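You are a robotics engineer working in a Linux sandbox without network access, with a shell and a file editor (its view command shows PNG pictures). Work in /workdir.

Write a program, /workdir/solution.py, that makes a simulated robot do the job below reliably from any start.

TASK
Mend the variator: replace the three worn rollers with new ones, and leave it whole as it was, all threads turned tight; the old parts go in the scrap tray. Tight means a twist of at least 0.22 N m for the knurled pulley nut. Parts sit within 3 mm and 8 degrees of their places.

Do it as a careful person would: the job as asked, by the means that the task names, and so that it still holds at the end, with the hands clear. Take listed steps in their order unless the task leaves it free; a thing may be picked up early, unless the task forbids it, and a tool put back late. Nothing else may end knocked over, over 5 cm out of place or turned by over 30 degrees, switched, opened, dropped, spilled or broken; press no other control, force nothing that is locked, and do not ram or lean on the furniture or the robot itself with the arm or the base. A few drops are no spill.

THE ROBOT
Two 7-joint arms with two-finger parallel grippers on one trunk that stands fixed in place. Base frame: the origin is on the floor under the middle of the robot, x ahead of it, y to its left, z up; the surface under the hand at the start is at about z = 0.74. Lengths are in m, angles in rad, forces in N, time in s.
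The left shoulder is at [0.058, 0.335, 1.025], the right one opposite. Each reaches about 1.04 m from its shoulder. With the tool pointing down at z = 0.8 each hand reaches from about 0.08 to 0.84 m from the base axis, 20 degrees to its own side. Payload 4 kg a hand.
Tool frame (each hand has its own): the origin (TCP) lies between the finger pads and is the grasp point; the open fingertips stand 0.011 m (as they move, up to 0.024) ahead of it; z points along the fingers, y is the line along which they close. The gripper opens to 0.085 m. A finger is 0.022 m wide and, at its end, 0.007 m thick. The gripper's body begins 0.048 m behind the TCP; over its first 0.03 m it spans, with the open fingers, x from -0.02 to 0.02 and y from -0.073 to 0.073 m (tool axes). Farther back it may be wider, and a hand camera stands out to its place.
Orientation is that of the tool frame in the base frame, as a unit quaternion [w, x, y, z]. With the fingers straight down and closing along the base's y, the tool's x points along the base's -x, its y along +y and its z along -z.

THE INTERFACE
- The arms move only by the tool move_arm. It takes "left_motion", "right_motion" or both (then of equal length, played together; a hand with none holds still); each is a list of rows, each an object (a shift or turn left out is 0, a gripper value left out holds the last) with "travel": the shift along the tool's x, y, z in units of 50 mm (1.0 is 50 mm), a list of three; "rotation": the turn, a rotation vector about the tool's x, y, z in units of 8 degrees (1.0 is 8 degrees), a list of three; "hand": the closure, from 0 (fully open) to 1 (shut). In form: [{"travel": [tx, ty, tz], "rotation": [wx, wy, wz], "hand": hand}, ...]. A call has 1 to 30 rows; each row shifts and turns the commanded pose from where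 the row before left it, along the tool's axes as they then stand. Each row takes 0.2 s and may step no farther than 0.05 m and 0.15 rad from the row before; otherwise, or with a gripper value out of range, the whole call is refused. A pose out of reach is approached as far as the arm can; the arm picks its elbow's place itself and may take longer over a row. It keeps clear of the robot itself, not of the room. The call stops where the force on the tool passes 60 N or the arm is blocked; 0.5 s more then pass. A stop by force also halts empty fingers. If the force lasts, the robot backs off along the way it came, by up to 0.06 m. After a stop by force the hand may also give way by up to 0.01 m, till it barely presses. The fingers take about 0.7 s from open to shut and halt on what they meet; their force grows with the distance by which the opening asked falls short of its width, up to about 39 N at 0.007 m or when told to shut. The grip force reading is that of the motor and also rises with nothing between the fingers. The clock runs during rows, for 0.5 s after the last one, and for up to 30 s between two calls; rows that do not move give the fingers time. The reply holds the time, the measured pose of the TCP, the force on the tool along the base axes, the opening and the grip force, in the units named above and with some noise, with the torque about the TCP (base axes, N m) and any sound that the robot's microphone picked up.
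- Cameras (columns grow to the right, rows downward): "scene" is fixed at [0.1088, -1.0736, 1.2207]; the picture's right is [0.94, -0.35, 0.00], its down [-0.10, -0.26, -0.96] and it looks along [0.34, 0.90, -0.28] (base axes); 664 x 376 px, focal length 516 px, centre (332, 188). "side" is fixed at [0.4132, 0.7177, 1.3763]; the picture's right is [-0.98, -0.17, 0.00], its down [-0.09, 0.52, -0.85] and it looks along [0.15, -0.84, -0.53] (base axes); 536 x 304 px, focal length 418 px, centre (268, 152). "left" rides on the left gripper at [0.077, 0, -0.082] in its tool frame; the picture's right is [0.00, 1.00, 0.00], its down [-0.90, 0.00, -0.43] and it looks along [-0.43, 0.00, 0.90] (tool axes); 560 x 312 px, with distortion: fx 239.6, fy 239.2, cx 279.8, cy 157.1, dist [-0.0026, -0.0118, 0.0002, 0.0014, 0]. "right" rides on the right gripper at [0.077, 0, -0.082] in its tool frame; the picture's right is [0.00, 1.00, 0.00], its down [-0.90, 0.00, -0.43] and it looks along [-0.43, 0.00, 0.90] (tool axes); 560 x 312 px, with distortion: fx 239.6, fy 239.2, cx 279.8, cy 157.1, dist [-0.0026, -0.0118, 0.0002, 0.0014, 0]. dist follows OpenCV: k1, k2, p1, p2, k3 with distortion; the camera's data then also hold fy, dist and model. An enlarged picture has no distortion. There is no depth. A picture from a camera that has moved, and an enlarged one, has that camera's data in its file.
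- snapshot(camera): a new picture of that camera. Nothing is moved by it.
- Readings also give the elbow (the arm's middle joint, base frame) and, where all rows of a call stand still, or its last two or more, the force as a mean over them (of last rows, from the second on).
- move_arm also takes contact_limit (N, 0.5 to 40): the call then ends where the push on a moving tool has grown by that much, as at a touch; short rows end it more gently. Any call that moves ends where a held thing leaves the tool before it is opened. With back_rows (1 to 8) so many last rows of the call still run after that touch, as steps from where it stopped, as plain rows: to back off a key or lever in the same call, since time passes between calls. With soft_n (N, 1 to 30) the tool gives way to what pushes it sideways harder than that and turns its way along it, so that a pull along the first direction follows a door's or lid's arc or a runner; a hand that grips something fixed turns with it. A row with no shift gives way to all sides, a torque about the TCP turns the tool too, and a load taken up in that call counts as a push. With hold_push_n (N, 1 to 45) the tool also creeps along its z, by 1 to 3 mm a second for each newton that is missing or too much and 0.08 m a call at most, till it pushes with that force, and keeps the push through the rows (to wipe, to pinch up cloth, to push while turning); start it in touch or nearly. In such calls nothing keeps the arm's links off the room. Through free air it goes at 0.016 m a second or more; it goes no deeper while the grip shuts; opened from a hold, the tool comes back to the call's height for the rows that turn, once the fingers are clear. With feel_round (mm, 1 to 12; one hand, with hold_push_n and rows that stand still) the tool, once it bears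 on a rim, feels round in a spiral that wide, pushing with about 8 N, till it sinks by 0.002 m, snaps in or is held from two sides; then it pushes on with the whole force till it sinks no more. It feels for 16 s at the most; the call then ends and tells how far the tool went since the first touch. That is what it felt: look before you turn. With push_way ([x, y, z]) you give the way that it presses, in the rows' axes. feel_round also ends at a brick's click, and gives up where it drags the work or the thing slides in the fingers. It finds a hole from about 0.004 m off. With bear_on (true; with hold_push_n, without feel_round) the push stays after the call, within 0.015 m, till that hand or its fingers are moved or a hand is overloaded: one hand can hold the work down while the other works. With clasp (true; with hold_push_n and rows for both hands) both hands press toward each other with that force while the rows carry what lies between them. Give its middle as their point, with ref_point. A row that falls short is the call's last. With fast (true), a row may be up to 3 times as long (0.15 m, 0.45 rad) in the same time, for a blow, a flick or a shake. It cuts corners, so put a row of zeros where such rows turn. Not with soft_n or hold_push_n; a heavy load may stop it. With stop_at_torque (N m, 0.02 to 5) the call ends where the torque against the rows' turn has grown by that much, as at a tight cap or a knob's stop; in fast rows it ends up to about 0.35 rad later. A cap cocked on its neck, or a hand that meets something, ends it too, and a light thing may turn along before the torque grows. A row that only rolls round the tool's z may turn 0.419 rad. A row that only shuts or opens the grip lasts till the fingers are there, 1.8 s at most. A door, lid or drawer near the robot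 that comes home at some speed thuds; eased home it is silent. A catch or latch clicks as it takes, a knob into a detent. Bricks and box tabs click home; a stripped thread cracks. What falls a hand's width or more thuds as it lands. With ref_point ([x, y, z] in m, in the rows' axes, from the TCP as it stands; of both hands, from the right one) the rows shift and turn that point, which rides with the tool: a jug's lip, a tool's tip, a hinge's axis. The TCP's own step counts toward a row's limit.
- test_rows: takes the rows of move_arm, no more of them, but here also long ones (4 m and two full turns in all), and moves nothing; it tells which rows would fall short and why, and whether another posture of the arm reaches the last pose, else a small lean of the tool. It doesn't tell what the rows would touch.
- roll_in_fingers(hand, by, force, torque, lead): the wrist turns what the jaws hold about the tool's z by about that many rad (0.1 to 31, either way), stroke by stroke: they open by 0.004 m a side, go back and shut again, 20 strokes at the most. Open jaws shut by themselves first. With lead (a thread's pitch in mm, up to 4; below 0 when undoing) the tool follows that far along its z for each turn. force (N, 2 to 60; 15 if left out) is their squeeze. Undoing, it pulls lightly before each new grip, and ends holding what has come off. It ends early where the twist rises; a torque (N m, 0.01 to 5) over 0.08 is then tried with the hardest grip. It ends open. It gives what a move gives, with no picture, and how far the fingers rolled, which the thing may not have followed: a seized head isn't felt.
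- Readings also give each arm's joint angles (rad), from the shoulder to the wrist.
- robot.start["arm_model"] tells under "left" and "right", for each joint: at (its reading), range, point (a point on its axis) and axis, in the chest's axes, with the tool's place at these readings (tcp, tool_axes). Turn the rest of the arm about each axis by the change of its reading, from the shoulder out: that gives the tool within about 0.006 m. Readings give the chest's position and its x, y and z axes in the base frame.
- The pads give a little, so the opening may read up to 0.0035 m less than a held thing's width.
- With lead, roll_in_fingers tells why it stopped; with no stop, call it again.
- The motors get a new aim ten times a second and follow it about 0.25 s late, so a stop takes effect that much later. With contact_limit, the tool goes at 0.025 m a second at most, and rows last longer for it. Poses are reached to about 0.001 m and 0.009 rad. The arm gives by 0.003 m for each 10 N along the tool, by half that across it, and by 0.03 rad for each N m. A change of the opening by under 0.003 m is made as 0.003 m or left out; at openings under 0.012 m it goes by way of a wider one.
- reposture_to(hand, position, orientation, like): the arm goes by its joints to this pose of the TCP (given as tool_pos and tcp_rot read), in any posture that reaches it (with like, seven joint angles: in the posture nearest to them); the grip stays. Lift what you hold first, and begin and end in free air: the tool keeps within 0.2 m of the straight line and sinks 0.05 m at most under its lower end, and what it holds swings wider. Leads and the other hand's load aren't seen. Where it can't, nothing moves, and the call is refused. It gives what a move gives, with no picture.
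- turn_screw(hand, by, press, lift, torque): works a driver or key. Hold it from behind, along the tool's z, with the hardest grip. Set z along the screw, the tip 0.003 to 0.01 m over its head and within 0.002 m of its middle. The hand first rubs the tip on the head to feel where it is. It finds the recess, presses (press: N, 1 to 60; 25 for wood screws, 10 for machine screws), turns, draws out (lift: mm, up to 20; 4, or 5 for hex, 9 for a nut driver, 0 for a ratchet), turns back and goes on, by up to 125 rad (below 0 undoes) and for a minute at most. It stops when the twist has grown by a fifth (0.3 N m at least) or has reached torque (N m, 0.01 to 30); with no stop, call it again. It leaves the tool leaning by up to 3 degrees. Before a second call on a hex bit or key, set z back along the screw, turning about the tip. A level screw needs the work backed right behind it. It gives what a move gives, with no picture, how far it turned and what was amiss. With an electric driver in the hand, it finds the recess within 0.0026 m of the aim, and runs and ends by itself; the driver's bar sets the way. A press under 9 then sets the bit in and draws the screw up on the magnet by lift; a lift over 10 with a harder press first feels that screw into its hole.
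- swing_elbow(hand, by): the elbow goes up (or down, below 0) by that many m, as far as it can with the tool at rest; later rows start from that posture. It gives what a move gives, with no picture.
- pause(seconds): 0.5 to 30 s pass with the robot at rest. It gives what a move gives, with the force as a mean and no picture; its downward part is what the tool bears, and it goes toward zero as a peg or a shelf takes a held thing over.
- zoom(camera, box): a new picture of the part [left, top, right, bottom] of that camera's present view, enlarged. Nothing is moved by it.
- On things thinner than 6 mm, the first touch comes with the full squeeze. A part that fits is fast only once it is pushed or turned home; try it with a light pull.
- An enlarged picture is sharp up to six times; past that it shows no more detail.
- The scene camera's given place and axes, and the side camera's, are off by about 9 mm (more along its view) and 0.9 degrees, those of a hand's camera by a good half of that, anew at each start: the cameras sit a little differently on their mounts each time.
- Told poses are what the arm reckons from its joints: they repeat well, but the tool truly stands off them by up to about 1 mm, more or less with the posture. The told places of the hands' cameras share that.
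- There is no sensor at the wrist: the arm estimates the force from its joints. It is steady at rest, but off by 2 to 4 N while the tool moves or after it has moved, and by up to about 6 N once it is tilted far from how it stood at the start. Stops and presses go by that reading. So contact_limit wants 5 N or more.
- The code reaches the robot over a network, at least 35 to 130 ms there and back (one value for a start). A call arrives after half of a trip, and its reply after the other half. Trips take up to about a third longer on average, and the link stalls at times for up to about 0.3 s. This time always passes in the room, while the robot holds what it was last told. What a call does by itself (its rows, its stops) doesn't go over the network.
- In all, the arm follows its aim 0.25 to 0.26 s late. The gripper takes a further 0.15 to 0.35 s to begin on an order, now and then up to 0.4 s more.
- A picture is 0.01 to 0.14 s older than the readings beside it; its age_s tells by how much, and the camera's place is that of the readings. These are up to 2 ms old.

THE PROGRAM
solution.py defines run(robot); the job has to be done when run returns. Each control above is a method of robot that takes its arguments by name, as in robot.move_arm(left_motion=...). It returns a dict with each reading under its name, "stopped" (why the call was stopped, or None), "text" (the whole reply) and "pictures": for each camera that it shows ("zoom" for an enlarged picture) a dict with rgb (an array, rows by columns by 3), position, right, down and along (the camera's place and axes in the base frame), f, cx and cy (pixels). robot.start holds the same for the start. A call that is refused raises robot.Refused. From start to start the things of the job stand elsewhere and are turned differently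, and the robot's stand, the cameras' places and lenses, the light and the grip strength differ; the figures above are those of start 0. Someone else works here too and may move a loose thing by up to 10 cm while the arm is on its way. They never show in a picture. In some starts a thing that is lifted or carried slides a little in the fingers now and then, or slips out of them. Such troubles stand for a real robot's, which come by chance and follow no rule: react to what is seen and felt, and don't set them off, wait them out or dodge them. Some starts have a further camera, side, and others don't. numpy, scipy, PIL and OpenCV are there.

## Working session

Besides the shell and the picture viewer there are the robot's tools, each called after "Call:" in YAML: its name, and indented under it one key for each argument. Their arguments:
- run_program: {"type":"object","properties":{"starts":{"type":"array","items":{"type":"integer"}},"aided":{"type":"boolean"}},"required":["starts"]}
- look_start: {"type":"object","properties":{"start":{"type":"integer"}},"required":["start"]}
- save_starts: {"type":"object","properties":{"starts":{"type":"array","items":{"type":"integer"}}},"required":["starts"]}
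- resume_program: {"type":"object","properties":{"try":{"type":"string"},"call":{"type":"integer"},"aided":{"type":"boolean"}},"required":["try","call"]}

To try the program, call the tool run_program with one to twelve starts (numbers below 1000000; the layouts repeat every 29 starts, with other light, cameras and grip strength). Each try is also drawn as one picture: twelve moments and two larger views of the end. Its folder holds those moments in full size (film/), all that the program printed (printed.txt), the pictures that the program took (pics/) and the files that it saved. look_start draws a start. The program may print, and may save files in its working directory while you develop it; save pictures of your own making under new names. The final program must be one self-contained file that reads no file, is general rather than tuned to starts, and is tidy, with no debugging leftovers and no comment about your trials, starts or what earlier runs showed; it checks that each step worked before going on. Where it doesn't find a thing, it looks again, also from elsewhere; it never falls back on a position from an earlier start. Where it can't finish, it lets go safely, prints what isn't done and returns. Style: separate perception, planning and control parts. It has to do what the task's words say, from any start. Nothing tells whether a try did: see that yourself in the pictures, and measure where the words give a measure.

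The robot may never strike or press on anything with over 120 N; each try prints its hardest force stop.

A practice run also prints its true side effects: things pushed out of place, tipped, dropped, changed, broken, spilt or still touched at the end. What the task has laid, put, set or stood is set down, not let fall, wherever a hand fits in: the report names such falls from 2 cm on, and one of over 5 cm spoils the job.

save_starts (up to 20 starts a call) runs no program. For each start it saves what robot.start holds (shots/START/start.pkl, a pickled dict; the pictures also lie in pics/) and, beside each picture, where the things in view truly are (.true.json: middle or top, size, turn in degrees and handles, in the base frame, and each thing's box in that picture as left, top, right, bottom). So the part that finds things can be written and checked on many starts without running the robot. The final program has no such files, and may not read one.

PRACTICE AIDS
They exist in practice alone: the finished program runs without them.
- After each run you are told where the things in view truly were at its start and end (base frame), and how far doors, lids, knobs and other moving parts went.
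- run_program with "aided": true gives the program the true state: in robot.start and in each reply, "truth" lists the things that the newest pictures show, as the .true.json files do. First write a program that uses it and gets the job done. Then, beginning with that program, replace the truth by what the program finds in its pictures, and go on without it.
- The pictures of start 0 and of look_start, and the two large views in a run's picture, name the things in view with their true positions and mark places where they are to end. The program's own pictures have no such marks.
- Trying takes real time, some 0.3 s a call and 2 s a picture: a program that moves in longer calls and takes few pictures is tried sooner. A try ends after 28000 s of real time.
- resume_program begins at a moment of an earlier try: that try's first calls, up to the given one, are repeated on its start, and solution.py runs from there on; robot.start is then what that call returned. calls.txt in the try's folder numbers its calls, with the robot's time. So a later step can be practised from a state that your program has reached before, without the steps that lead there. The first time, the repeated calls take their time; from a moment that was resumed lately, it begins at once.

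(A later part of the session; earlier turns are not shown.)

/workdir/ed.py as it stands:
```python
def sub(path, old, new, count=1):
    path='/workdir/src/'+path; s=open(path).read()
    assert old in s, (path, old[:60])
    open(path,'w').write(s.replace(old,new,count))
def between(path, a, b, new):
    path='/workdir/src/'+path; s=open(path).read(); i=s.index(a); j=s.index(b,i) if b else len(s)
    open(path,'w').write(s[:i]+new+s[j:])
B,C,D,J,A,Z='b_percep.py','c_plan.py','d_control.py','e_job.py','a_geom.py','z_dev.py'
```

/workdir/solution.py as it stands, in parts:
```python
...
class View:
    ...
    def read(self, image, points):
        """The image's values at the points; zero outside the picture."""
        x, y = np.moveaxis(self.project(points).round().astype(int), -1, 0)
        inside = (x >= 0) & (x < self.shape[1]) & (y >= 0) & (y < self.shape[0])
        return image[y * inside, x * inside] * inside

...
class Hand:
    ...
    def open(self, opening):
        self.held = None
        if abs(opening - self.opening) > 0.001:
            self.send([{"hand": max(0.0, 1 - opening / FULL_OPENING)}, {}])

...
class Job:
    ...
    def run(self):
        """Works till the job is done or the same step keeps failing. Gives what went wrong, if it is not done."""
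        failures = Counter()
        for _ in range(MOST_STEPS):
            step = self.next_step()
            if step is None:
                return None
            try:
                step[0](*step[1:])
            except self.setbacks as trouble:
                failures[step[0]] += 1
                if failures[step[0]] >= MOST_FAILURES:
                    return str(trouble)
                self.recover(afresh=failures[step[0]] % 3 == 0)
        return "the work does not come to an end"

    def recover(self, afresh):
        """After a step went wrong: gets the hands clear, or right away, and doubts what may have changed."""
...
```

```bash
cd /workdir && sed -n 1930,2320p solution.py
```

```text
        self.surveyed = True

    def find_missing(self, kind):
        """Looks on top of the variator if the missing part can have fallen there, and else searches the bench."""
        scene = self.scene
        if len(scene.fitted) == (kind == "nut") and (kind in FLAT_KINDS or scene.channels):
            scene.note_fallen(self.two_views(self.hand, scene.variator(BOSS_TOP * UP), 0.06 + SIZE[kind], 0.07), kind)
        near = scene.variator.p if self.last_trouble_at is None else self.last_trouble_at
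        if kind in self.missing() and not self.search(near, lambda: kind not in self.missing()):
            scene.refuted.clear()
            self.searches[kind] += 1
            raise Trouble(f"a {kind} cannot be found")
        self.searches[kind] = 0

    def two_views(self, hand, point, radius, depth=0.035):
        """Enlarged views of a point from two sides, or from one if there is no other."""
        views, pose = [], None
        for turn in (0, 1.7):
            twist = hand.twist + np.copysign(turn, np.pi - hand.twist)
            pose = hand.plan.viewpoint(point, LOOK_DISTANCE, twist, hand.opening, hand.held, depth, pose)
            if pose is not None:
                hand.travel(pose)
                views.append(hand.look(point, radius))
        if not views:
            raise Trouble("a place cannot be looked at")
        return views

    def measure(self, hand, part):
        """Finds exactly how a loose part lies. One that is not found is forgotten."""
        scene = self.scene
        self.last_trouble_at = part.pose.p
        hand.open(WIDTH[part.kind] + 0.013)
        with suppress(Trouble):
            self.inspect(hand, part.middle)
            if part in scene.parts:
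                views = self.two_views(hand, part.middle, SIZE[part.kind] + 0.02)
                for view in views:
                    view.hide(scene.screens(part))
                pose = locate(part, views, scene.bench_z)
                if pose is not None:
                    part.pose = pose
                    return
                scene.refuted.append(part.pose.p)
        self.forget(part)
        raise Trouble(f"the {part.kind} is not where it was")

    def forget(self, part):
        self.scene.parts = [other for other in self.scene.parts if other is not part]

    def sight_in(self, point, radius):
        """The variator's pose as the camera shows it from here: the arm's errors differ from place to place."""
        scene = self.scene
        view = self.hand.look(point, radius)
        pose = fit_outline([view], scene.outline(), scene.variator, [0.001, 0.001, 0, 0, 0, 0.002])
        if agreement([view], scene.outline(), pose) < 0.4:
            raise Trouble("the variator does not look as it should")
        return pose

    # ---- Taking and putting

    def take(self, hand, part, grasp):
        """Picks a loose part up, after a last look from over it."""
        if part.kind == "nut" and part.pose.R[:, 2] @ grasp.tool.R[:, 2] > 0:
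            part.pose = part.pose @ Pose(NUT_TOP * UP, FINGERS_DOWN)
        hand.open(grasp.opening)
        hand.travel(grasp.hover)
        view = hand.look(part.middle, SIZE[part.kind] + 0.012)
        view.hide(self.scene.screens(part))
        pose = locate_again(part, view)
        if pose is None and (self.unseen_at is None or apart(self.unseen_at, part.middle) > 0.002):
            self.unseen_at = part.middle
            raise Trouble(f"the {part.kind} has been moved")
        pose = pose or part.pose
        shift = Pose.upright(pose.p, turn_between(part, pose)) @ Pose(-part.pose.p)
        part.pose, tool = shift @ part.pose, shift @ grasp.tool
        hand.close_in(replace(grasp, tool=tool), part)
        self.channels_checked &= not self.scene.perched(part)
        self.forget(part)
        for pose in hand.plan.way_up(hand.tool, hand.held):
            hand.slide(pose)

    def scoop_up(self, hand, plate, grasp):
        """Picks up a plate that lies on its hub: lifts its rim, stands it on its edge and takes a deeper hold."""
        hand.open(grasp.opening)
        if hand.reach.allows(grasp.hover):
            hand.travel(grasp.hover)
        else:
            hand.swing_over(grasp.hover)
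            hand.slide(grasp.hover, LADEN)
        hand.touch(grasp.tool, 0.003)
        hand.slide(grasp.propping, 0.004)
        self.forget(plate)
        hub_down = Pose(R=rotation(np.pi * (grasp.tool.R[2, 1] > 0) * UP))
        hand.grip(Part("plate", hand.tool @ hub_down @ by_rim(RIM_HOLD)), grasp)
        hand.play(standing_up(hand.tool))
        hand.open(0.014)
        hand.touch(hand.tool.shifted((RIM_HOLD - DEEP_HOLD) * UP), 0.004)
        hand.grip(Part("plate", hand.tool @ hub_down @ by_rim(DEEP_HOLD)), grasp)
        hand.back_off()

    def lay_flat(self, hand):
        """Sets a plate that is held by its rim on its far edge, hub up, and lets it down on the lower finger."""
        point, grasp = hand.plan.laying_spot(hand.held, hand.tool)
        propping = grasp.propping @ Pose((DEEP_HOLD - RIM_HOLD) * UP)
        hand.travel(propping.shifted(0.02 * UP))
        hand.touch(propping.shifted(-0.003 * UP), 0.0025)
        hand.open(grasp.opening)
        self.scene.parts.append(Part("plate", Pose(point)))
        hand.slide(grasp.tool, 0.004)
        hand.back_off()
        hand.straighten()

    def fetch(self, part, proper_grasp):
        """Picks a part up with the grasp that its next step needs, or else in any way."""
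        hand = self.hand
        if hand.plan.viewpoint(part.middle, LOOK_DISTANCE, np.pi, hand.opening):
            self.measure(hand, part)
            grasp = proper_grasp(part)
            if grasp:
                self.take(hand, part, grasp)
                return
        self.take_anyhow(part)

    def take_anyhow(self, part):
        """Picks a part up in any way, with whichever hand reaches it, to be set down elsewhere."""
        hand, grasp = self.hand, self.hand.plan.any_grasp(part)
        other = self.helper.plan.any_grasp(part)
        if other and (grasp is None or other.tool.tilt + other.cost < grasp.tool.tilt + grasp.cost - 0.6):
            hand = self.helper
            self.rest(self.hand)
            if not hand.eye.calibrated:
                self.calibrate(hand)
            self.measure(hand, part)
            grasp = hand.plan.any_grasp(part)
        if grasp is None:
            self.forget(part)
            self.scene.refuted.append(part.pose.p)
            raise Trouble(f"the {part.kind} cannot be gripped")
        (self.scoop_up if grasp.propping else self.take)(hand, part, grasp)
        self.misfit = hand.held

    def take_loose(self, part):
        """Picks up the nut or the plate, or a roller that has come to lie where it must not stay."""
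        self.fetch(part, self.hand.plan.top_grasp if part.kind in FLAT_KINDS else lambda _: None)

    def check_hold(self, hand):
        """Looks at how the part sits in the fingers. Tells whether that could be made out."""
        held = hand.held
        pose = locate_held(held, hand.look(hand.tool(held.pose.p), SIZE[held.kind] + 0.008, at_load=True))
        if pose is None:
            self.misfit = held
        else:
            held.pose = pose
        return pose is not None

    def put_down(self, hand, pose, ground):
        """Sets the held part down at a tool pose, if that place still looks and feels free."""
        held, rest = hand.held, pose @ hand.held.pose
        hand.travel(pose.shifted(HOVER * UP))
        floor = np.array([*rest.p[:2], self.scene.bench_z + TRAY_FLOOR * (ground == "tray")])
        free = looks_free(hand.look(), ground, floor, SIZE[held.kind] + 0.004)
        if free:
            plain_hold = self.check_hold(hand)
            pose = Pose(rest.p - pose.R @ held.pose.p, pose.R)
            if plain_hold:
                hand.slide(pose.shifted(0.03 * UP))
            hand.touch(pose.shifted(-0.003 * UP), 0.0025)
            free = hand.tool.p[2] < pose.p[2] + 0.012 or not plain_hold
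        if not free:
            self.scene.shunned.append(floor)
            self.inspect(hand, floor, SURVEY_DISTANCE)
            raise Trouble(f"the place for the {held.kind} is not free")
        rest = Pose.upright(floor, rest.yaw) if held.kind in FLAT_KINDS else Pose(rest.p, hand.tool.R @ held.pose.R)
        self.scene.parts.append(Part(held.kind, rest))
        hand.open(hand.opening + 0.009)
        hand.back_off()
        hand.straighten()

    def put_aside(self, hand):
        held = hand.held
        if held.kind == "plate" and held.pose.tilt > 1:
            self.lay_flat(hand)
        else:
            self.put_down(hand, hand.plan.free_spot(held, hand.tool, hand.opening + 0.009, self.hand.reach), "bench")
        if hand is self.helper:
            self.rest(hand)

    def put_in_tray(self):
        hand = self.hand
        self.put_down(hand, hand.plan.tray_spot(hand.held, hand.tool, hand.opening + 0.009), "tray")
        self.look_in_tray()

    def look_in_tray(self):
        self.inspect(self.hand, self.scene.tray.p, 0.24)
        self.tray_checked = self.tight

    def refuse(self):
        """Gives up putting the held part in as it is gripped now."""
        self.misfit, self.channels_checked = self.hand.held, False
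        raise Trouble(f"the {self.misfit.kind} does not go in")

    # ---- Nut and plate

    def over_axis(self, kind):
        """The grasp on the seated nut or plate."""
        seat = self.scene.seat(kind)
        return flat_grasp(Part(kind, seat), self.hand.reach.facing(seat.p))

    def hover_over(self, kind):
        """Brings the open hand over the nut or the plate on the shaft. Gives that part as it sits."""
        hand, scene = self.hand, self.scene
        grasp, seat = self.over_axis(kind), scene.seat(kind)
        hand.open(grasp.opening)
        hand.travel(grasp.hover)
        pose = on_axis(hand.look(seat.p, SIZE[kind] + 0.018), kind, seat)
        if pose is None:
            scene.fitted.remove(kind)
            raise Trouble(f"the {kind} is not on the shaft")
        return Part(kind, pose)

    def take_off_nut(self):
        hand, scene = self.hand, self.scene
        if self.nut_seat_z is None:
            hand.travel(self.over_axis("nut").hover)
            scene.variator = self.sight_in(scene.seat("plate").p, 0.075)
            self.nut_seat_z = self.hover_over("nut").pose.p[2]
        for _ in range(8):
            nut = self.hover_over("nut")
            turns_left = (self.nut_seat_z + THREAD_LENGTH - nut.pose.p[2]) / THREAD_PITCH
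            hand.arrive(flat_grasp(nut, hand.reach.facing(nut.pose.p)).tool)
            if turns_left < 1 and self.lift_nut():
                return
            if "come off" in hand.spin(-18, LOOSENING_TORQUE if turns_left > 4 else RUNNING_TORQUE) and self.lift_nut():
                return
            hand.back_off(0.02)
        raise Trouble("the nut does not come off")

    def lift_nut(self):
        """Grips the nut between the fingers and pulls lightly. Tells whether it came away."""
        hand, scene = self.hand, self.scene
        grip = self.over_axis("nut")
        pose = on_axis(hand.look(scene.seat("nut")(0.012 * UP), 0.035), "nut", scene.seat("nut"))
        hand.grip(Part("nut", pose or scene.seat("nut").shifted((hand.tool.p - grip.tool.p) * UP)), grip)
        scene.fitted.remove("nut")
        if not hand.pull() or hand.touch(hand.tool.shifted(0.01 * UP), 0.004):
            scene.fitted.append("nut")
            hand.open(grip.opening)
        return hand.held is not None

    def take_off_plate(self):
        hand, scene = self.hand, self.scene
        plate = self.hover_over("plate")
        hand.close_in(flat_grasp(plate, hand.reach.facing(plate.pose.p)), plate)
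        scene.fitted.remove("plate")
        self.channels_checked = False
        if hand.touch(hand.tool.shifted(0.04 * UP), 0.004, TUG):
            scene.fitted.append("plate")
            hand.open(self.over_axis("plate").opening)
            raise Trouble("the plate sticks")

    def lower_on_shaft(self, rise, entry, shoulder):
        """Lowers the held part from entry toward a rise over its seat, past the edge that holds it over shoulder.

        Gives the tool's pose with the part at that rise.
        """
        hand, held = self.hand, self.hand.held
        seat = self.scene.seat(held.kind)
        period = 2 * np.pi / 3 if held.kind == "plate" else 1e-6

        def goal_near(tool):
            yaw = (tool @ held.pose).yaw
            return Pose.upright(seat(rise * UP), yaw + wrapped(seat.yaw - yaw, period)) @ held.pose.inverse()

        hand.travel(goal_near(self.over_axis(held.kind).tool).shifted((HOVER - rise) * UP))
        self.check_hold(hand)
        if held is self.misfit or held.pose.tilt > 0.15:
            self.refuse()
        goal = goal_near(hand.tool)
        hand.arrive(goal.shifted(entry * UP))
        hand.touch(goal.shifted(-0.002 * UP))
        for _ in range(3):
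            if hand.tool.p[2] < goal.p[2] + shoulder:
                return goal
            hand.feel_in()
        self.refuse()

    def seat_plate(self):
        hand, scene = self.hand, self.scene
        goal = self.lower_on_shaft(0, 0.034, 0.012)
        for sweep in PLATE_SWEEPS:
            if hand.tool.p[2] > goal.p[2] + 0.003:
                self.check_hold(hand)
                askew = wrapped((hand.tool @ hand.held.pose).yaw - scene.variator.yaw, POST_ANGLES[1])
                hand.press_and_turn(askew + np.copysign(sweep, askew))
        if hand.tool.p[2] > goal.p[2] + 0.003:
            self.refuse()
        hand.open(self.over_axis("plate").opening)
        scene.fitted.append("plate")
        hand.back_off()
        plate = self.hover_over("plate")
        if plate.pose.p[2] > scene.seat("plate").p[2] + 0.002:
            scene.fitted.remove("plate")
            scene.parts.append(plate)
            raise Trouble("the plate is not down on its seat")

    def start_nut(self):
        self.lower_on_shaft(THREAD_LENGTH, 0.008, 0.002)
        self.hand.open(self.over_axis("nut").opening)
        self.scene.fitted.append("nut")
        self.hand.back_off(0.02)

    def tighten_nut(self):
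        """Runs the nut down till it takes the torque. Once it shows at its old height, it gets a last firm twist."""
        hand, twisted = self.hand, False
        for _ in range(9):
            nut = self.hover_over("nut")
            self.tight = twisted and nut.pose.p[2] < self.nut_seat_z + 0.0008
            hand.arrive(flat_grasp(nut, hand.reach.facing(nut.pose.p)).tool)
            twisted = "torque" in (hand.spin(0.8, LAST_TORQUE) if self.tight else hand.spin(18, TIGHTENING_TORQUE))
            hand.back_off(0.02)
            if self.tight:
                return
        raise Trouble("the nut does not run down tight")

    # ---- Rollers

    def look_in_channels(self):
        """Checks what the channels hold. At first sight, what is not yellow is worn."""
        scene = self.scene
        seen = slot_contents(self.two_views(self.hand, scene.variator(SLOT_Z * UP), 0.07, 0.07), scene.variator)
        if seen.count("sound roller") != 3:
            raise Trouble("the channels do not look as they should")
        before = scene.channels or ["sound roller" if now == "sound roller" else "worn roller" for now in seen]
        scene.channels = [None if was == "new roller" != now else was for now, was in zip(seen, before)]
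        self.channels_checked = True

    def over_channel(self, index):
        """Brings the hand over a channel. Gives the roller's place there, as seen from here, and the grasp."""
        hand, scene = self.hand, self.scene
        hand.travel(hand.plan.slot_grasp(scene.slot(index)).hover)
        slot = self.sight_in(scene.slot(index).p, 0.045) @ scene.variator.inverse() @ scene.slot(index)
        return slot, hand.plan.slot_grasp(slot)

    def take_out_roller(self, index):
        hand, scene = self.hand, self.scene
        hand.open(hand.plan.slot_grasp(scene.slot(index)).opening)
        slot, grasp = self.over_channel(index)
        hand.close_in(grasp, Part("worn roller", slot))
        scene.channels[index] = None
        hand.slide(hand.tool.shifted(HOVER * UP))

    def take_new_roller(self, index):
        hand, scene = self.hand, self.scene
        offset = hand.plan.slot_grasp(scene.slot(index)).tool.local(scene.slot(index).p)[0]
        nearest = min(scene.loose("new roller"), key=lambda part: apart(part.pose.p, hand.reach.shoulder))
        self.fetch(nearest, lambda roller: hand.plan.ends_grasp(roller, offset))

    def seat_roller(self, index):
        hand, scene = self.hand, self.scene
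        slot, grasp = self.over_channel(index)
        self.check_hold(hand)
        slid = hand.held.pose.p - grasp.tool.local(slot.p)
        crosswise = hand.opening > 2 * ROLLER_HALF + 0.002
        if hand.held is self.misfit or crosswise or abs(slid[0]) > 0.0018 or not -0.004 < slid[2] < 0.006:
            self.misfit = hand.held
            return
        goal = grasp.tool @ Pose(-slid)
        for nudge in ROLLER_NUDGES:
            aim = goal @ Pose([0, nudge, 0])
            hand.arrive(aim.shifted(0.013 * UP))
            hand.touch(aim.shifted(-0.002 * UP))
            if hand.tool.p[2] < goal.p[2] + 0.004:
                break
        else:
            self.refuse()
        hand.open(grasp.opening)
        scene.channels[index] = "new roller"
        self.channels_checked = not self.renewed
        hand.back_off()


def run(robot):
    job = Job(robot)
    trouble = job.run()
    job.withdraw()
    if job.undone():
        print(f"Not done: {'; '.join(job.undone())}." + (f" Reason: {trouble}." if trouble else ""))
```

```bash
cd /workdir && grep -n -i "truth\|open(\"\|np.save\|imwrite\|pickle" solution.py; cp solution.py final_v1.py
```

```text
(no output)
```

Call:
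run_program:
  starts: [123,124,125,126,127,128,129,130,131,132,133,134]

```text
start 123: the program ran to its end; ended at 878 s after 284 calls; force stops 0; side effects: none; picture: runs/043_start123/film.png
truly, at the start (base frame, m): blue roller middle [0.596, 0.047, 0.751], turned -115.0 degrees; blue roller middle [0.414, -0.089, 0.751], turned 26.0 degrees; blue roller middle [0.538, -0.073, 0.751], turned 62.0 degrees; yellow roller middle [0.627, 0.141, 0.801], turned -150.0 degrees; ramp plate middle [0.66, 0.16, 0.822], turned -90.0 degrees; knurled pulley nut middle [0.66, 0.16, 0.838], turned -90.0 degrees; worn roller middle [0.66, 0.122, 0.801], turned -90.0 degrees; scrap tray top [0.683, -0.043, 0.744], turned -99.0 degrees; roller cradle middle [0.59, -0.06, 0.745], turned -90.0 degrees; scrap tray middle [0.683, -0.043, 0.754], turned -99.0 degrees; roller cradle middle [0.73, 0.38, 0.745], turned -90.0 degrees; roller cradle middle [0.78, -0.06, 0.745], turned -90.0 degrees
truly, at the end (base frame, m): blue roller middle [0.627, 0.179, 0.801], turned -29.0 degrees; blue roller middle [0.693, 0.179, 0.801], turned 30.0 degrees; blue roller middle [0.661, 0.122, 0.801], turned 90.0 degrees; yellow roller middle [0.627, 0.141, 0.801], turned -150.0 degrees; ramp plate middle [0.66, 0.161, 0.822], turned -90.0 degrees; knurled pulley nut middle [0.66, 0.16, 0.838], turned -122.0 degrees; worn roller middle [0.705, -0.047, 0.755], turned -22.0 degrees; worn roller middle [0.691, 0.0, 0.755], turned 68.0 degrees; worn roller middle [0.665, -0.039, 0.755], turned 158.0 degrees; scrap tray top [0.683, -0.043, 0.744], turned -99.0 degrees; roller cradle middle [0.73, 0.38, 0.745], turned -90.0 degrees

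start 124: the program ran to its end; ended at 872 s after 292 calls; force stops 0; side effects: none; picture: runs/043_start124/film.png
truly, at the start (base frame, m): blue roller middle [0.439, 0.055, 0.751], turned -110.0 degrees; blue roller middle [0.76, 0.138, 0.751], turned -131.0 degrees; blue roller middle [0.539, 0.009, 0.751], turned -158.0 degrees; yellow roller middle [0.577, 0.091, 0.801], turned -150.0 degrees; ramp plate middle [0.611, 0.11, 0.822], turned -90.0 degrees; knurled pulley nut middle [0.61, 0.11, 0.838], turned -90.0 degrees; worn roller middle [0.61, 0.072, 0.801], turned -90.0 degrees; scrap tray top [0.651, -0.083, 0.744], turned -89.0 degrees; roller cradle middle [0.68, 0.33, 0.745], turned -90.0 degrees; roller cradle middle [0.54, -0.11, 0.745], turned -90.0 degrees; scrap tray middle [0.651, -0.083, 0.754], turned -89.0 degrees; roller cradle middle [0.73, -0.11, 0.745], turned -90.0 degrees
truly, at the end (base frame, m): blue roller middle [0.643, 0.129, 0.801], turned 31.0 degrees; blue roller middle [0.611, 0.073, 0.801], turned 90.0 degrees; blue roller middle [0.578, 0.129, 0.801], turned 150.0 degrees; yellow roller middle [0.577, 0.091, 0.801], turned -150.0 degrees; ramp plate middle [0.611, 0.11, 0.822], turned -90.0 degrees; knurled pulley nut middle [0.61, 0.11, 0.838], turned 46.0 degrees; worn roller middle [0.653, -0.128, 0.755], turned -67.0 degrees; worn roller middle [0.651, -0.056, 0.755], turned -89.0 degrees; worn roller middle [0.652, -0.085, 0.755], turned 90.0 degrees; scrap tray top [0.651, -0.083, 0.744], turned -89.0 degrees; roller cradle middle [0.68, 0.33, 0.745], turned -90.0 degrees

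start 125: the program ran to its end; ended at 899 s after 324 calls; force stops 0; side effects: none; picture: runs/043_start125/film.png
truly, at the start (base frame, m): blue roller middle [0.714, 0.112, 0.751], turned -43.0 degrees; blue roller middle [0.421, -0.064, 0.751], turned 30.0 degrees; blue roller middle [0.684, -0.028, 0.751], turned 15.0 degrees; yellow roller middle [0.577, 0.041, 0.801], turned -150.0 degrees; ramp plate middle [0.611, 0.06, 0.822], turned -90.0 degrees; knurled pulley nut middle [0.61, 0.06, 0.838], turned -90.0 degrees; worn roller middle [0.61, 0.022, 0.801], turned -90.0 degrees; worn roller middle [0.577, 0.079, 0.801], turned 150.0 degrees; scrap tray top [0.642, -0.168, 0.744], turned -100.0 degrees; roller cradle middle [0.54, -0.16, 0.745], turned -90.0 degrees; roller cradle middle [0.68, 0.28, 0.745], turned -90.0 degrees; scrap tray middle [0.642, -0.168, 0.754], turned -100.0 degrees
truly, at the end (base frame, m): blue roller middle [0.577, 0.078, 0.801], turned -31.0 degrees; yellow roller middle [0.643, 0.041, 0.801], turned -30.0 degrees; blue roller middle [0.643, 0.079, 0.801], turned 29.0 degrees; blue roller middle [0.61, 0.023, 0.801], turned -91.0 degrees; yellow roller middle [0.577, 0.041, 0.801], turned -150.0 degrees; ramp plate middle [0.611, 0.06, 0.822], turned -90.0 degrees; knurled pulley nut middle [0.61, 0.06, 0.838], turned -100.0 degrees; worn roller middle [0.651, -0.183, 0.756], turned -22.0 degrees; worn roller middle [0.648, -0.144, 0.755], turned -68.0 degrees; worn roller middle [0.612, -0.175, 0.756], turned 158.0 degrees; scrap tray top [0.642, -0.168, 0.744], turned -100.0 degrees; roller cradle middle [0.68, 0.28, 0.745], turned -90.0 degrees

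start 126: the program ran to its end; ended at 842 s after 276 calls; force stops 0; side effects: none; picture: runs/043_start126/film.png
truly, at the start (base frame, m): blue roller middle [0.775, -0.029, 0.751], turned 159.0 degrees; blue roller middle [0.548, 0.012, 0.751], turned -92.0 degrees; blue roller middle [0.765, 0.021, 0.751], turned -12.0 degrees; yellow roller middle [0.627, 0.041, 0.801], turned -150.0 degrees; ramp plate middle [0.66, 0.06, 0.822], turned -90.0 degrees; knurled pulley nut middle [0.66, 0.06, 0.838], turned -90.0 degrees; worn roller middle [0.66, 0.022, 0.801], turned -90.0 degrees; worn roller middle [0.627, 0.079, 0.801], turned 150.0 degrees; scrap tray top [0.695, -0.125, 0.744], turned -84.0 degrees; roller cradle middle [0.59, -0.16, 0.745], turned -90.0 degrees; scrap tray middle [0.695, -0.125, 0.754], turned -84.0 degrees; roller cradle middle [0.78, -0.16, 0.745], turned -90.0 degrees
truly, at the end (base frame, m): blue roller middle [0.661, 0.021, 0.801], turned 90.0 degrees; yellow roller middle [0.693, 0.041, 0.801], turned -30.0 degrees; blue roller middle [0.693, 0.079, 0.801], turned 30.0 degrees; blue roller middle [0.627, 0.08, 0.801], turned -30.0 degrees; yellow roller middle [0.627, 0.041, 0.801], turned -150.0 degrees; ramp plate middle [0.661, 0.06, 0.822], turned -90.0 degrees; knurled pulley nut middle [0.66, 0.06, 0.838], turned -150.0 degrees; worn roller middle [0.69, -0.133, 0.756], turned -45.0 degrees; worn roller middle [0.672, -0.099, 0.755], turned -1.0 degrees; worn roller middle [0.703, -0.096, 0.756], turned 179.0 degrees; scrap tray top [0.695, -0.125, 0.744], turned -84.0 degrees; roller cradle middle [0.73, 0.28, 0.745], turned -90.0 degrees

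start 127: the program ran to its end; ended at 865 s after 282 calls; force stops 0; side effects: none; picture: runs/043_start127/film.png
truly, at the start (base frame, m): blue roller middle [0.821, 0.08, 0.751], turned 152.0 degrees; yellow roller middle [0.743, 0.091, 0.801], turned -30.0 degrees; blue roller middle [0.494, 0.033, 0.751], turned -155.0 degrees; blue roller middle [0.548, 0.024, 0.751], turned 114.0 degrees; yellow roller middle [0.677, 0.091, 0.801], turned -150.0 degrees; ramp plate middle [0.711, 0.11, 0.822], turned -90.0 degrees; knurled pulley nut middle [0.71, 0.11, 0.838], turned -90.0 degrees; worn roller middle [0.71, 0.072, 0.801], turned -90.0 degrees; worn roller middle [0.677, 0.129, 0.801], turned 150.0 degrees; scrap tray top [0.734, -0.133, 0.744], turned -83.0 degrees; roller cradle middle [0.78, 0.33, 0.745], turned -90.0 degrees; roller cradle middle [0.64, -0.11, 0.745], turned -90.0 degrees
truly, at the end (base frame, m): blue roller middle [0.711, 0.071, 0.801], turned 90.0 degrees; yellow roller middle [0.743, 0.091, 0.801], turned -30.0 degrees; blue roller middle [0.744, 0.129, 0.801], turned -150.0 degrees; blue roller middle [0.677, 0.128, 0.801], turned 150.0 degrees; yellow roller middle [0.677, 0.091, 0.801], turned -150.0 degrees; ramp plate middle [0.711, 0.11, 0.822], turned -90.0 degrees; knurled pulley nut middle [0.71, 0.11, 0.838], turned 104.0 degrees; worn roller middle [0.737, -0.146, 0.755], turned -22.0 degrees; worn roller middle [0.754, -0.105, 0.756], turned 0.0 degrees; worn roller middle [0.712, -0.109, 0.755], turned -180.0 degrees; scrap tray top [0.735, -0.133, 0.744], turned -83.0 degrees; roller cradle middle [0.78, 0.33, 0.745], turned -90.0 degrees

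start 128: the program ran to its end; ended at 850 s after 281 calls; force stops 0; side effects: none; picture: runs/043_start128/film.png
truly, at the start (base frame, m): blue roller middle [0.46, -0.127, 0.751], turned -82.0 degrees; blue roller middle [0.41, -0.158, 0.751], turned -96.0 degrees; yellow roller middle [0.61, 0.048, 0.801], turned 90.0 degrees; blue roller middle [0.368, -0.161, 0.751], turned 150.0 degrees; yellow roller middle [0.577, -0.009, 0.801], turned -150.0 degrees; ramp plate middle [0.61, 0.01, 0.822], turned -90.0 degrees; knurled pulley nut middle [0.61, 0.01, 0.838], turned -90.0 degrees; worn roller middle [0.577, 0.029, 0.801], turned 150.0 degrees; scrap tray top [0.626, -0.179, 0.744], turned -82.0 degrees; roller cradle middle [0.54, -0.21, 0.745], turned -90.0 degrees; scrap tray middle [0.626, -0.179, 0.754], turned -82.0 degrees
truly, at the end (base frame, m): blue roller middle [0.609, -0.028, 0.801], turned -90.0 degrees; yellow roller middle [0.643, -0.009, 0.801], turned -30.0 degrees; blue roller middle [0.578, 0.029, 0.801], turned -30.0 degrees; yellow roller middle [0.61, 0.048, 0.801], turned 90.0 degrees; blue roller middle [0.644, 0.029, 0.801], turned -150.0 degrees; ramp plate middle [0.611, 0.01, 0.822], turned -90.0 degrees; knurled pulley nut middle [0.61, 0.01, 0.838], turned 70.0 degrees; worn roller middle [0.622, -0.203, 0.755], turned -22.0 degrees; worn roller middle [0.625, -0.154, 0.755], turned -90.0 degrees; worn roller middle [0.598, -0.195, 0.755], turned -179.0 degrees; scrap tray top [0.626, -0.179, 0.744], turned -82.0 degrees; roller cradle middle [0.68, 0.23, 0.745], turned -90.0 degrees; roller cradle middle [0.54, -0.21, 0.745], turned -90.0 degrees

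start 129: the program ran to its end; ended at 835 s after 280 calls; force stops 0; side effects: none; picture: runs/043_start129/film.png
truly, at the start (base frame, m): blue roller middle [0.506, -0.102, 0.751], turned -38.0 degrees; blue roller middle [0.767, 0.193, 0.751], turned 12.0 degrees; yellow roller middle [0.66, 0.148, 0.801], turned 90.0 degrees; blue roller middle [0.564, -0.012, 0.751], turned -118.0 degrees; yellow roller middle [0.627, 0.091, 0.801], turned -150.0 degrees; ramp plate middle [0.661, 0.11, 0.822], turned -90.0 degrees; knurled pulley nut middle [0.66, 0.11, 0.838], turned -90.0 degrees; worn roller middle [0.627, 0.129, 0.801], turned 150.0 degrees; scrap tray top [0.688, -0.102, 0.744], turned -94.0 degrees; roller cradle middle [0.59, -0.11, 0.745], turned -90.0 degrees; scrap tray middle [0.688, -0.102, 0.754], turned -94.0 degrees
truly, at the end (base frame, m): blue roller middle [0.627, 0.129, 0.801], turned -29.0 degrees; yellow roller middle [0.693, 0.091, 0.801], turned -30.0 degrees; blue roller middle [0.66, 0.071, 0.801], turned -90.0 degrees; yellow roller middle [0.66, 0.148, 0.801], turned 90.0 degrees; blue roller middle [0.693, 0.129, 0.801], turned 31.0 degrees; yellow roller middle [0.627, 0.091, 0.801], turned -150.0 degrees; ramp plate middle [0.661, 0.11, 0.822], turned -90.0 degrees; knurled pulley nut middle [0.66, 0.11, 0.838], turned -102.0 degrees; worn roller middle [0.701, -0.076, 0.756], turned 0.0 degrees; worn roller middle [0.676, -0.074, 0.755], turned 0.0 degrees; worn roller middle [0.669, -0.116, 0.755], turned 158.0 degrees; scrap tray top [0.688, -0.102, 0.744], turned -94.0 degrees; roller cradle middle [0.73, 0.33, 0.745], turned -90.0 degrees

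start 130: the program ran to its end; ended at 883 s after 297 calls; force stops 0; side effects: none; picture: runs/043_start130/film.png
truly, at the start (base frame, m): blue roller middle [0.625, 0.206, 0.751], turned 128.0 degrees; blue roller middle [0.569, 0.017, 0.751], turned 28.0 degrees; yellow roller middle [0.66, 0.148, 0.801], turned 90.0 degrees; blue roller middle [0.549, 0.089, 0.751], turned 47.0 degrees; yellow roller middle [0.627, 0.091, 0.801], turned -150.0 degrees; ramp plate middle [0.66, 0.11, 0.822], turned -90.0 degrees; knurled pulley nut middle [0.66, 0.11, 0.838], turned -90.0 degrees; worn roller middle [0.627, 0.129, 0.801], turned 150.0 degrees; scrap tray top [0.688, -0.087, 0.744], turned -83.0 degrees; roller cradle middle [0.59, -0.11, 0.745], turned -90.0 degrees
truly, at the end (base frame, m): blue roller middle [0.627, 0.128, 0.801], turned -30.0 degrees; yellow roller middle [0.693, 0.091, 0.801], turned -30.0 degrees; blue roller middle [0.66, 0.072, 0.801], turned -90.0 degrees; yellow roller middle [0.66, 0.148, 0.801], turned 90.0 degrees; blue roller middle [0.693, 0.129, 0.801], turned 30.0 degrees; ramp plate middle [0.661, 0.111, 0.822], turned -90.0 degrees; knurled pulley nut middle [0.66, 0.11, 0.838], turned 49.0 degrees; worn roller middle [0.671, -0.103, 0.755], turned -1.0 degrees; worn roller middle [0.707, -0.057, 0.755], turned 0.0 degrees; worn roller middle [0.667, -0.061, 0.755], turned 180.0 degrees; scrap tray top [0.688, -0.087, 0.744], turned -83.0 degrees; roller cradle middle [0.73, 0.33, 0.745], turned -90.0 degrees

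start 131: the program ran to its end; ended at 835 s after 276 calls; force stops 0; side effects: none; picture: runs/043_start131/film.png
truly, at the start (base frame, m): blue roller middle [0.643, -0.199, 0.751], turned 93.0 degrees; yellow roller middle [0.693, 0.091, 0.801], turned -30.0 degrees; blue roller middle [0.798, 0.009, 0.751], turned 162.0 degrees; yellow roller middle [0.66, 0.148, 0.801], turned 90.0 degrees; blue roller middle [0.565, -0.008, 0.751], turned 166.0 degrees; yellow roller middle [0.627, 0.091, 0.801], turned -150.0 degrees; ramp plate middle [0.66, 0.11, 0.822], turned -90.0 degrees; knurled pulley nut middle [0.66, 0.11, 0.838], turned -90.0 degrees; worn roller middle [0.66, 0.072, 0.801], turned -90.0 degrees; worn roller middle [0.627, 0.129, 0.801], turned 150.0 degrees; scrap tray top [0.69, -0.052, 0.744], turned -94.0 degrees; roller cradle middle [0.59, -0.11, 0.745], turned -90.0 degrees
truly, at the end (base frame, m): blue roller middle [0.628, 0.129, 0.801], turned 150.0 degrees; yellow roller middle [0.693, 0.091, 0.801], turned -30.0 degrees; blue roller middle [0.66, 0.072, 0.802], turned 91.0 degrees; yellow roller middle [0.66, 0.148, 0.801], turned 90.0 degrees; blue roller middle [0.693, 0.129, 0.801], turned -149.0 degrees; yellow roller middle [0.627, 0.091, 0.801], turned -150.0 degrees; ramp plate middle [0.661, 0.11, 0.822], turned -89.0 degrees; knurled pulley nut middle [0.66, 0.11, 0.838], turned 49.0 degrees; worn roller middle [0.672, -0.064, 0.755], turned 0.0 degrees; worn roller middle [0.676, -0.024, 0.756], turned 0.0 degrees; worn roller middle [0.716, -0.025, 0.755], turned -180.0 degrees; scrap tray top [0.69, -0.052, 0.744], turned -94.0 degrees; roller cradle middle [0.73, 0.33, 0.745], turned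 -90.0 degrees

start 132: the program ran to its end; ended at 856 s after 284 calls; force stops 0; side effects: none; picture: runs/043_start132/film.png
truly, at the start (base frame, m): blue roller middle [0.669, 0.218, 0.751], turned -56.0 degrees; blue roller middle [0.554, 0.022, 0.751], turned -9.0 degrees; yellow roller middle [0.66, 0.148, 0.801], turned 90.0 degrees; blue roller middle [0.498, 0.098, 0.751], turned 1.0 degrees; ramp plate middle [0.66, 0.11, 0.822], turned -90.0 degrees; knurled pulley nut middle [0.66, 0.11, 0.838], turned -90.0 degrees; worn roller middle [0.66, 0.072, 0.801], turned -90.0 degrees; worn roller middle [0.627, 0.129, 0.801], turned 150.0 degrees; scrap tray top [0.687, -0.088, 0.744], turned -100.0 degrees; roller cradle middle [0.73, 0.33, 0.745], turned -90.0 degrees; roller cradle middle [0.59, -0.11, 0.745], turned -90.0 degrees
truly, at the end (base frame, m): blue roller middle [0.661, 0.072, 0.801], turned -90.0 degrees; blue roller middle [0.627, 0.129, 0.801], turned -29.0 degrees; yellow roller middle [0.66, 0.148, 0.801], turned 90.0 degrees; blue roller middle [0.693, 0.129, 0.801], turned 31.0 degrees; ramp plate middle [0.66, 0.11, 0.822], turned -90.0 degrees; knurled pulley nut middle [0.66, 0.11, 0.838], turned -110.0 degrees; worn roller middle [0.697, -0.102, 0.756], turned -22.0 degrees; worn roller middle [0.694, -0.065, 0.755], turned -66.0 degrees; worn roller middle [0.667, -0.099, 0.755], turned 158.0 degrees; scrap tray top [0.687, -0.088, 0.744], turned -100.0 degrees; roller cradle middle [0.73, 0.33, 0.745], turned -90.0 degrees

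start 133: the program ran to its end; ended at 903 s after 304 calls; force stops 0; side effects: none; picture: runs/043_start133/film.png
truly, at the start (base frame, m): blue roller middle [0.534, -0.15, 0.751], turned 33.0 degrees; blue roller middle [0.651, -0.127, 0.751], turned -112.0 degrees; yellow roller middle [0.66, 0.198, 0.801], turned 90.0 degrees; blue roller middle [0.513, 0.197, 0.751], turned 99.0 degrees; yellow roller middle [0.627, 0.141, 0.801], turned -150.0 degrees; ramp plate middle [0.661, 0.16, 0.822], turned -90.0 degrees; knurled pulley nut middle [0.66, 0.16, 0.838], turned -90.0 degrees; worn roller middle [0.66, 0.122, 0.801], turned -90.0 degrees; worn roller middle [0.627, 0.179, 0.801], turned 150.0 degrees; scrap tray top [0.674, -0.029, 0.744], turned -84.0 degrees; roller cradle middle [0.73, 0.38, 0.745], turned -90.0 degrees; roller cradle middle [0.59, -0.06, 0.745], turned -90.0 degrees; scrap tray middle [0.674, -0.029, 0.754], turned -84.0 degrees
truly, at the end (base frame, m): blue roller middle [0.627, 0.178, 0.801], turned -30.0 degrees; yellow roller middle [0.693, 0.141, 0.801], turned -30.0 degrees; blue roller middle [0.661, 0.122, 0.801], turned -90.0 degrees; yellow roller middle [0.66, 0.198, 0.801], turned 90.0 degrees; blue roller middle [0.693, 0.179, 0.801], turned -150.0 degrees; yellow roller middle [0.627, 0.141, 0.801], turned -150.0 degrees; ramp plate middle [0.66, 0.16, 0.822], turned -90.0 degrees; knurled pulley nut middle [0.66, 0.16, 0.838], turned 62.0 degrees; worn roller middle [0.673, -0.029, 0.755], turned -90.0 degrees; worn roller middle [0.692, 0.002, 0.755], turned 22.0 degrees; worn roller middle [0.651, -0.003, 0.755], turned 180.0 degrees; scrap tray top [0.674, -0.029, 0.744], turned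 -84.0 degrees; roller cradle middle [0.73, 0.38, 0.745], turned -90.0 degrees

start 134: the program ran to its end; ended at 828 s after 271 calls; force stops 0; side effects: none; picture: runs/043_start134/film.png
truly, at the start (base frame, m): blue roller middle [0.594, 0.172, 0.751], turned 165.0 degrees; blue roller middle [0.403, 0.045, 0.751], turned -100.0 degrees; yellow roller middle [0.61, 0.098, 0.801], turned 90.0 degrees; blue roller middle [0.498, -0.01, 0.751], turned 150.0 degrees; yellow roller middle [0.577, 0.041, 0.801], turned -150.0 degrees; ramp plate middle [0.61, 0.06, 0.822], turned -90.0 degrees; knurled pulley nut middle [0.61, 0.06, 0.838], turned -90.0 degrees; worn roller middle [0.577, 0.079, 0.801], turned 150.0 degrees; scrap tray top [0.64, -0.113, 0.744], turned -92.0 degrees; roller cradle middle [0.54, -0.16, 0.745], turned -90.0 degrees; scrap tray middle [0.64, -0.113, 0.754], turned -92.0 degrees; roller cradle middle [0.73, -0.16, 0.745], turned -90.0 degrees; roller cradle middle [0.68, 0.28, 0.745], turned -90.0 degrees
truly, at the end (base frame, m): blue roller middle [0.577, 0.079, 0.801], turned 150.0 degrees; blue roller middle [0.643, 0.079, 0.801], turned 31.0 degrees; yellow roller middle [0.61, 0.098, 0.801], turned 90.0 degrees; blue roller middle [0.61, 0.023, 0.801], turned 90.0 degrees; yellow roller middle [0.577, 0.041, 0.801], turned -150.0 degrees; ramp plate middle [0.611, 0.06, 0.822], turned -90.0 degrees; knurled pulley nut middle [0.61, 0.06, 0.838], turned -116.0 degrees; worn roller middle [0.663, -0.115, 0.755], turned -22.0 degrees; worn roller middle [0.641, -0.072, 0.755], turned -90.0 degrees; worn roller middle [0.621, -0.098, 0.755], turned -158.0 degrees; scrap tray top [0.64, -0.113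, 0.744], turned -92.0 degrees; roller cradle middle [0.68, 0.28, 0.745], turned -90.0 degrees
```

```bash
cd /workdir && cat runs/043_start1*/printed.txt; ls runs/043_start125; head -5 runs/043_start125/calls.txt; tail -30 runs/043_start125/calls.txt | cut -c1-260
```

```text
calls.txt
film
film.png
pics
printed.txt
solution.py
1 0.1 s zoom
2 0.2 s zoom
3 3.9 s move_arm
4 6.2 s move_arm
5 6.3 s zoom
295 664.9 s move_arm
296 666.9 s move_arm
297 668.2 s move_arm
298 669.2 s move_arm
299 669.2 s zoom
300 671.5 s move_arm
301 737.0 s roll_in_fingers
302 738.3 s move_arm
303 739.5 s move_arm
304 745.2 s move_arm
305 745.3 s zoom
306 747.7 s move_arm
307 814.1 s roll_in_fingers
308 815.5 s move_arm
309 816.9 s move_arm
310 822.6 s move_arm
311 822.7 s zoom
312 825.1 s move_arm
313 870.0 s roll_in_fingers
314 871.4 s move_arm
315 872.6 s move_arm
316 874.7 s move_arm
317 874.8 s zoom
318 877.2 s move_arm
319 878.8 s move_arm
320 891.3 s roll_in_fingers
321 892.6 s move_arm
322 894.6 s move_arm
323 894.6 s zoom
324 899.3 s move_arm
```

View /workdir/runs/043_start125/film.png

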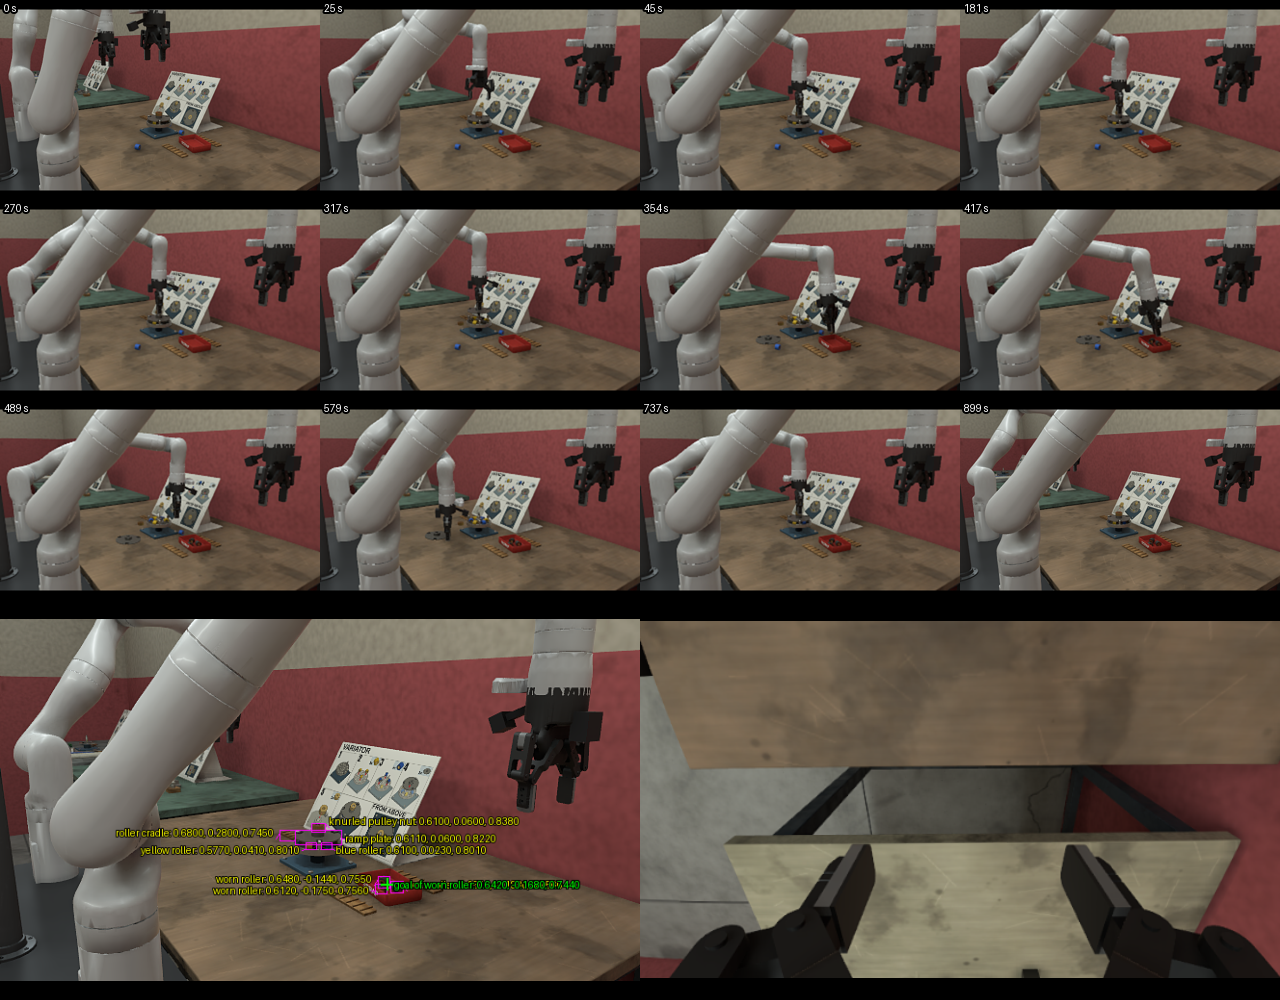

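```bash
cd /workdir && cat > e_.py <<'EOF'
from ed import *
sub(J, '''                    return str(trouble)
                self.recover(''', '''                    return str(trouble)
                print(f"Trying again: {trouble}.")
                self.recover(''')
EOF
python3 e_.py
cat > build.sh <<'EOF'
#!/bin/bash
cd /workdir
out=${2:-solution.py}
python3 - "$1" "$out" <<'PY'
import sys
names = ["a_geom", "b_percep", "c_plan", "d_control", "e_job"] + ["z_dev"] * (sys.argv[1] == "dev")
open(sys.argv[2], "w").write("\n\n\n".join(open(f"src/{n}.py").read().strip("\n") for n in names) + "\n")
PY
python3 -m py_compile $out
EOF
./build.sh && diff final_v1.py solution.py; python3 -m pyflakes solution.py 2>&1 | head; awk 'length>120' solution.py | wc -l; cp solution.py final_v2.py
```

```text
272d271
< 
1136a1136
> 
1809a1810
>                 print(f"Trying again: {trouble}.")
python3.13: No module named pyflakes
0
```

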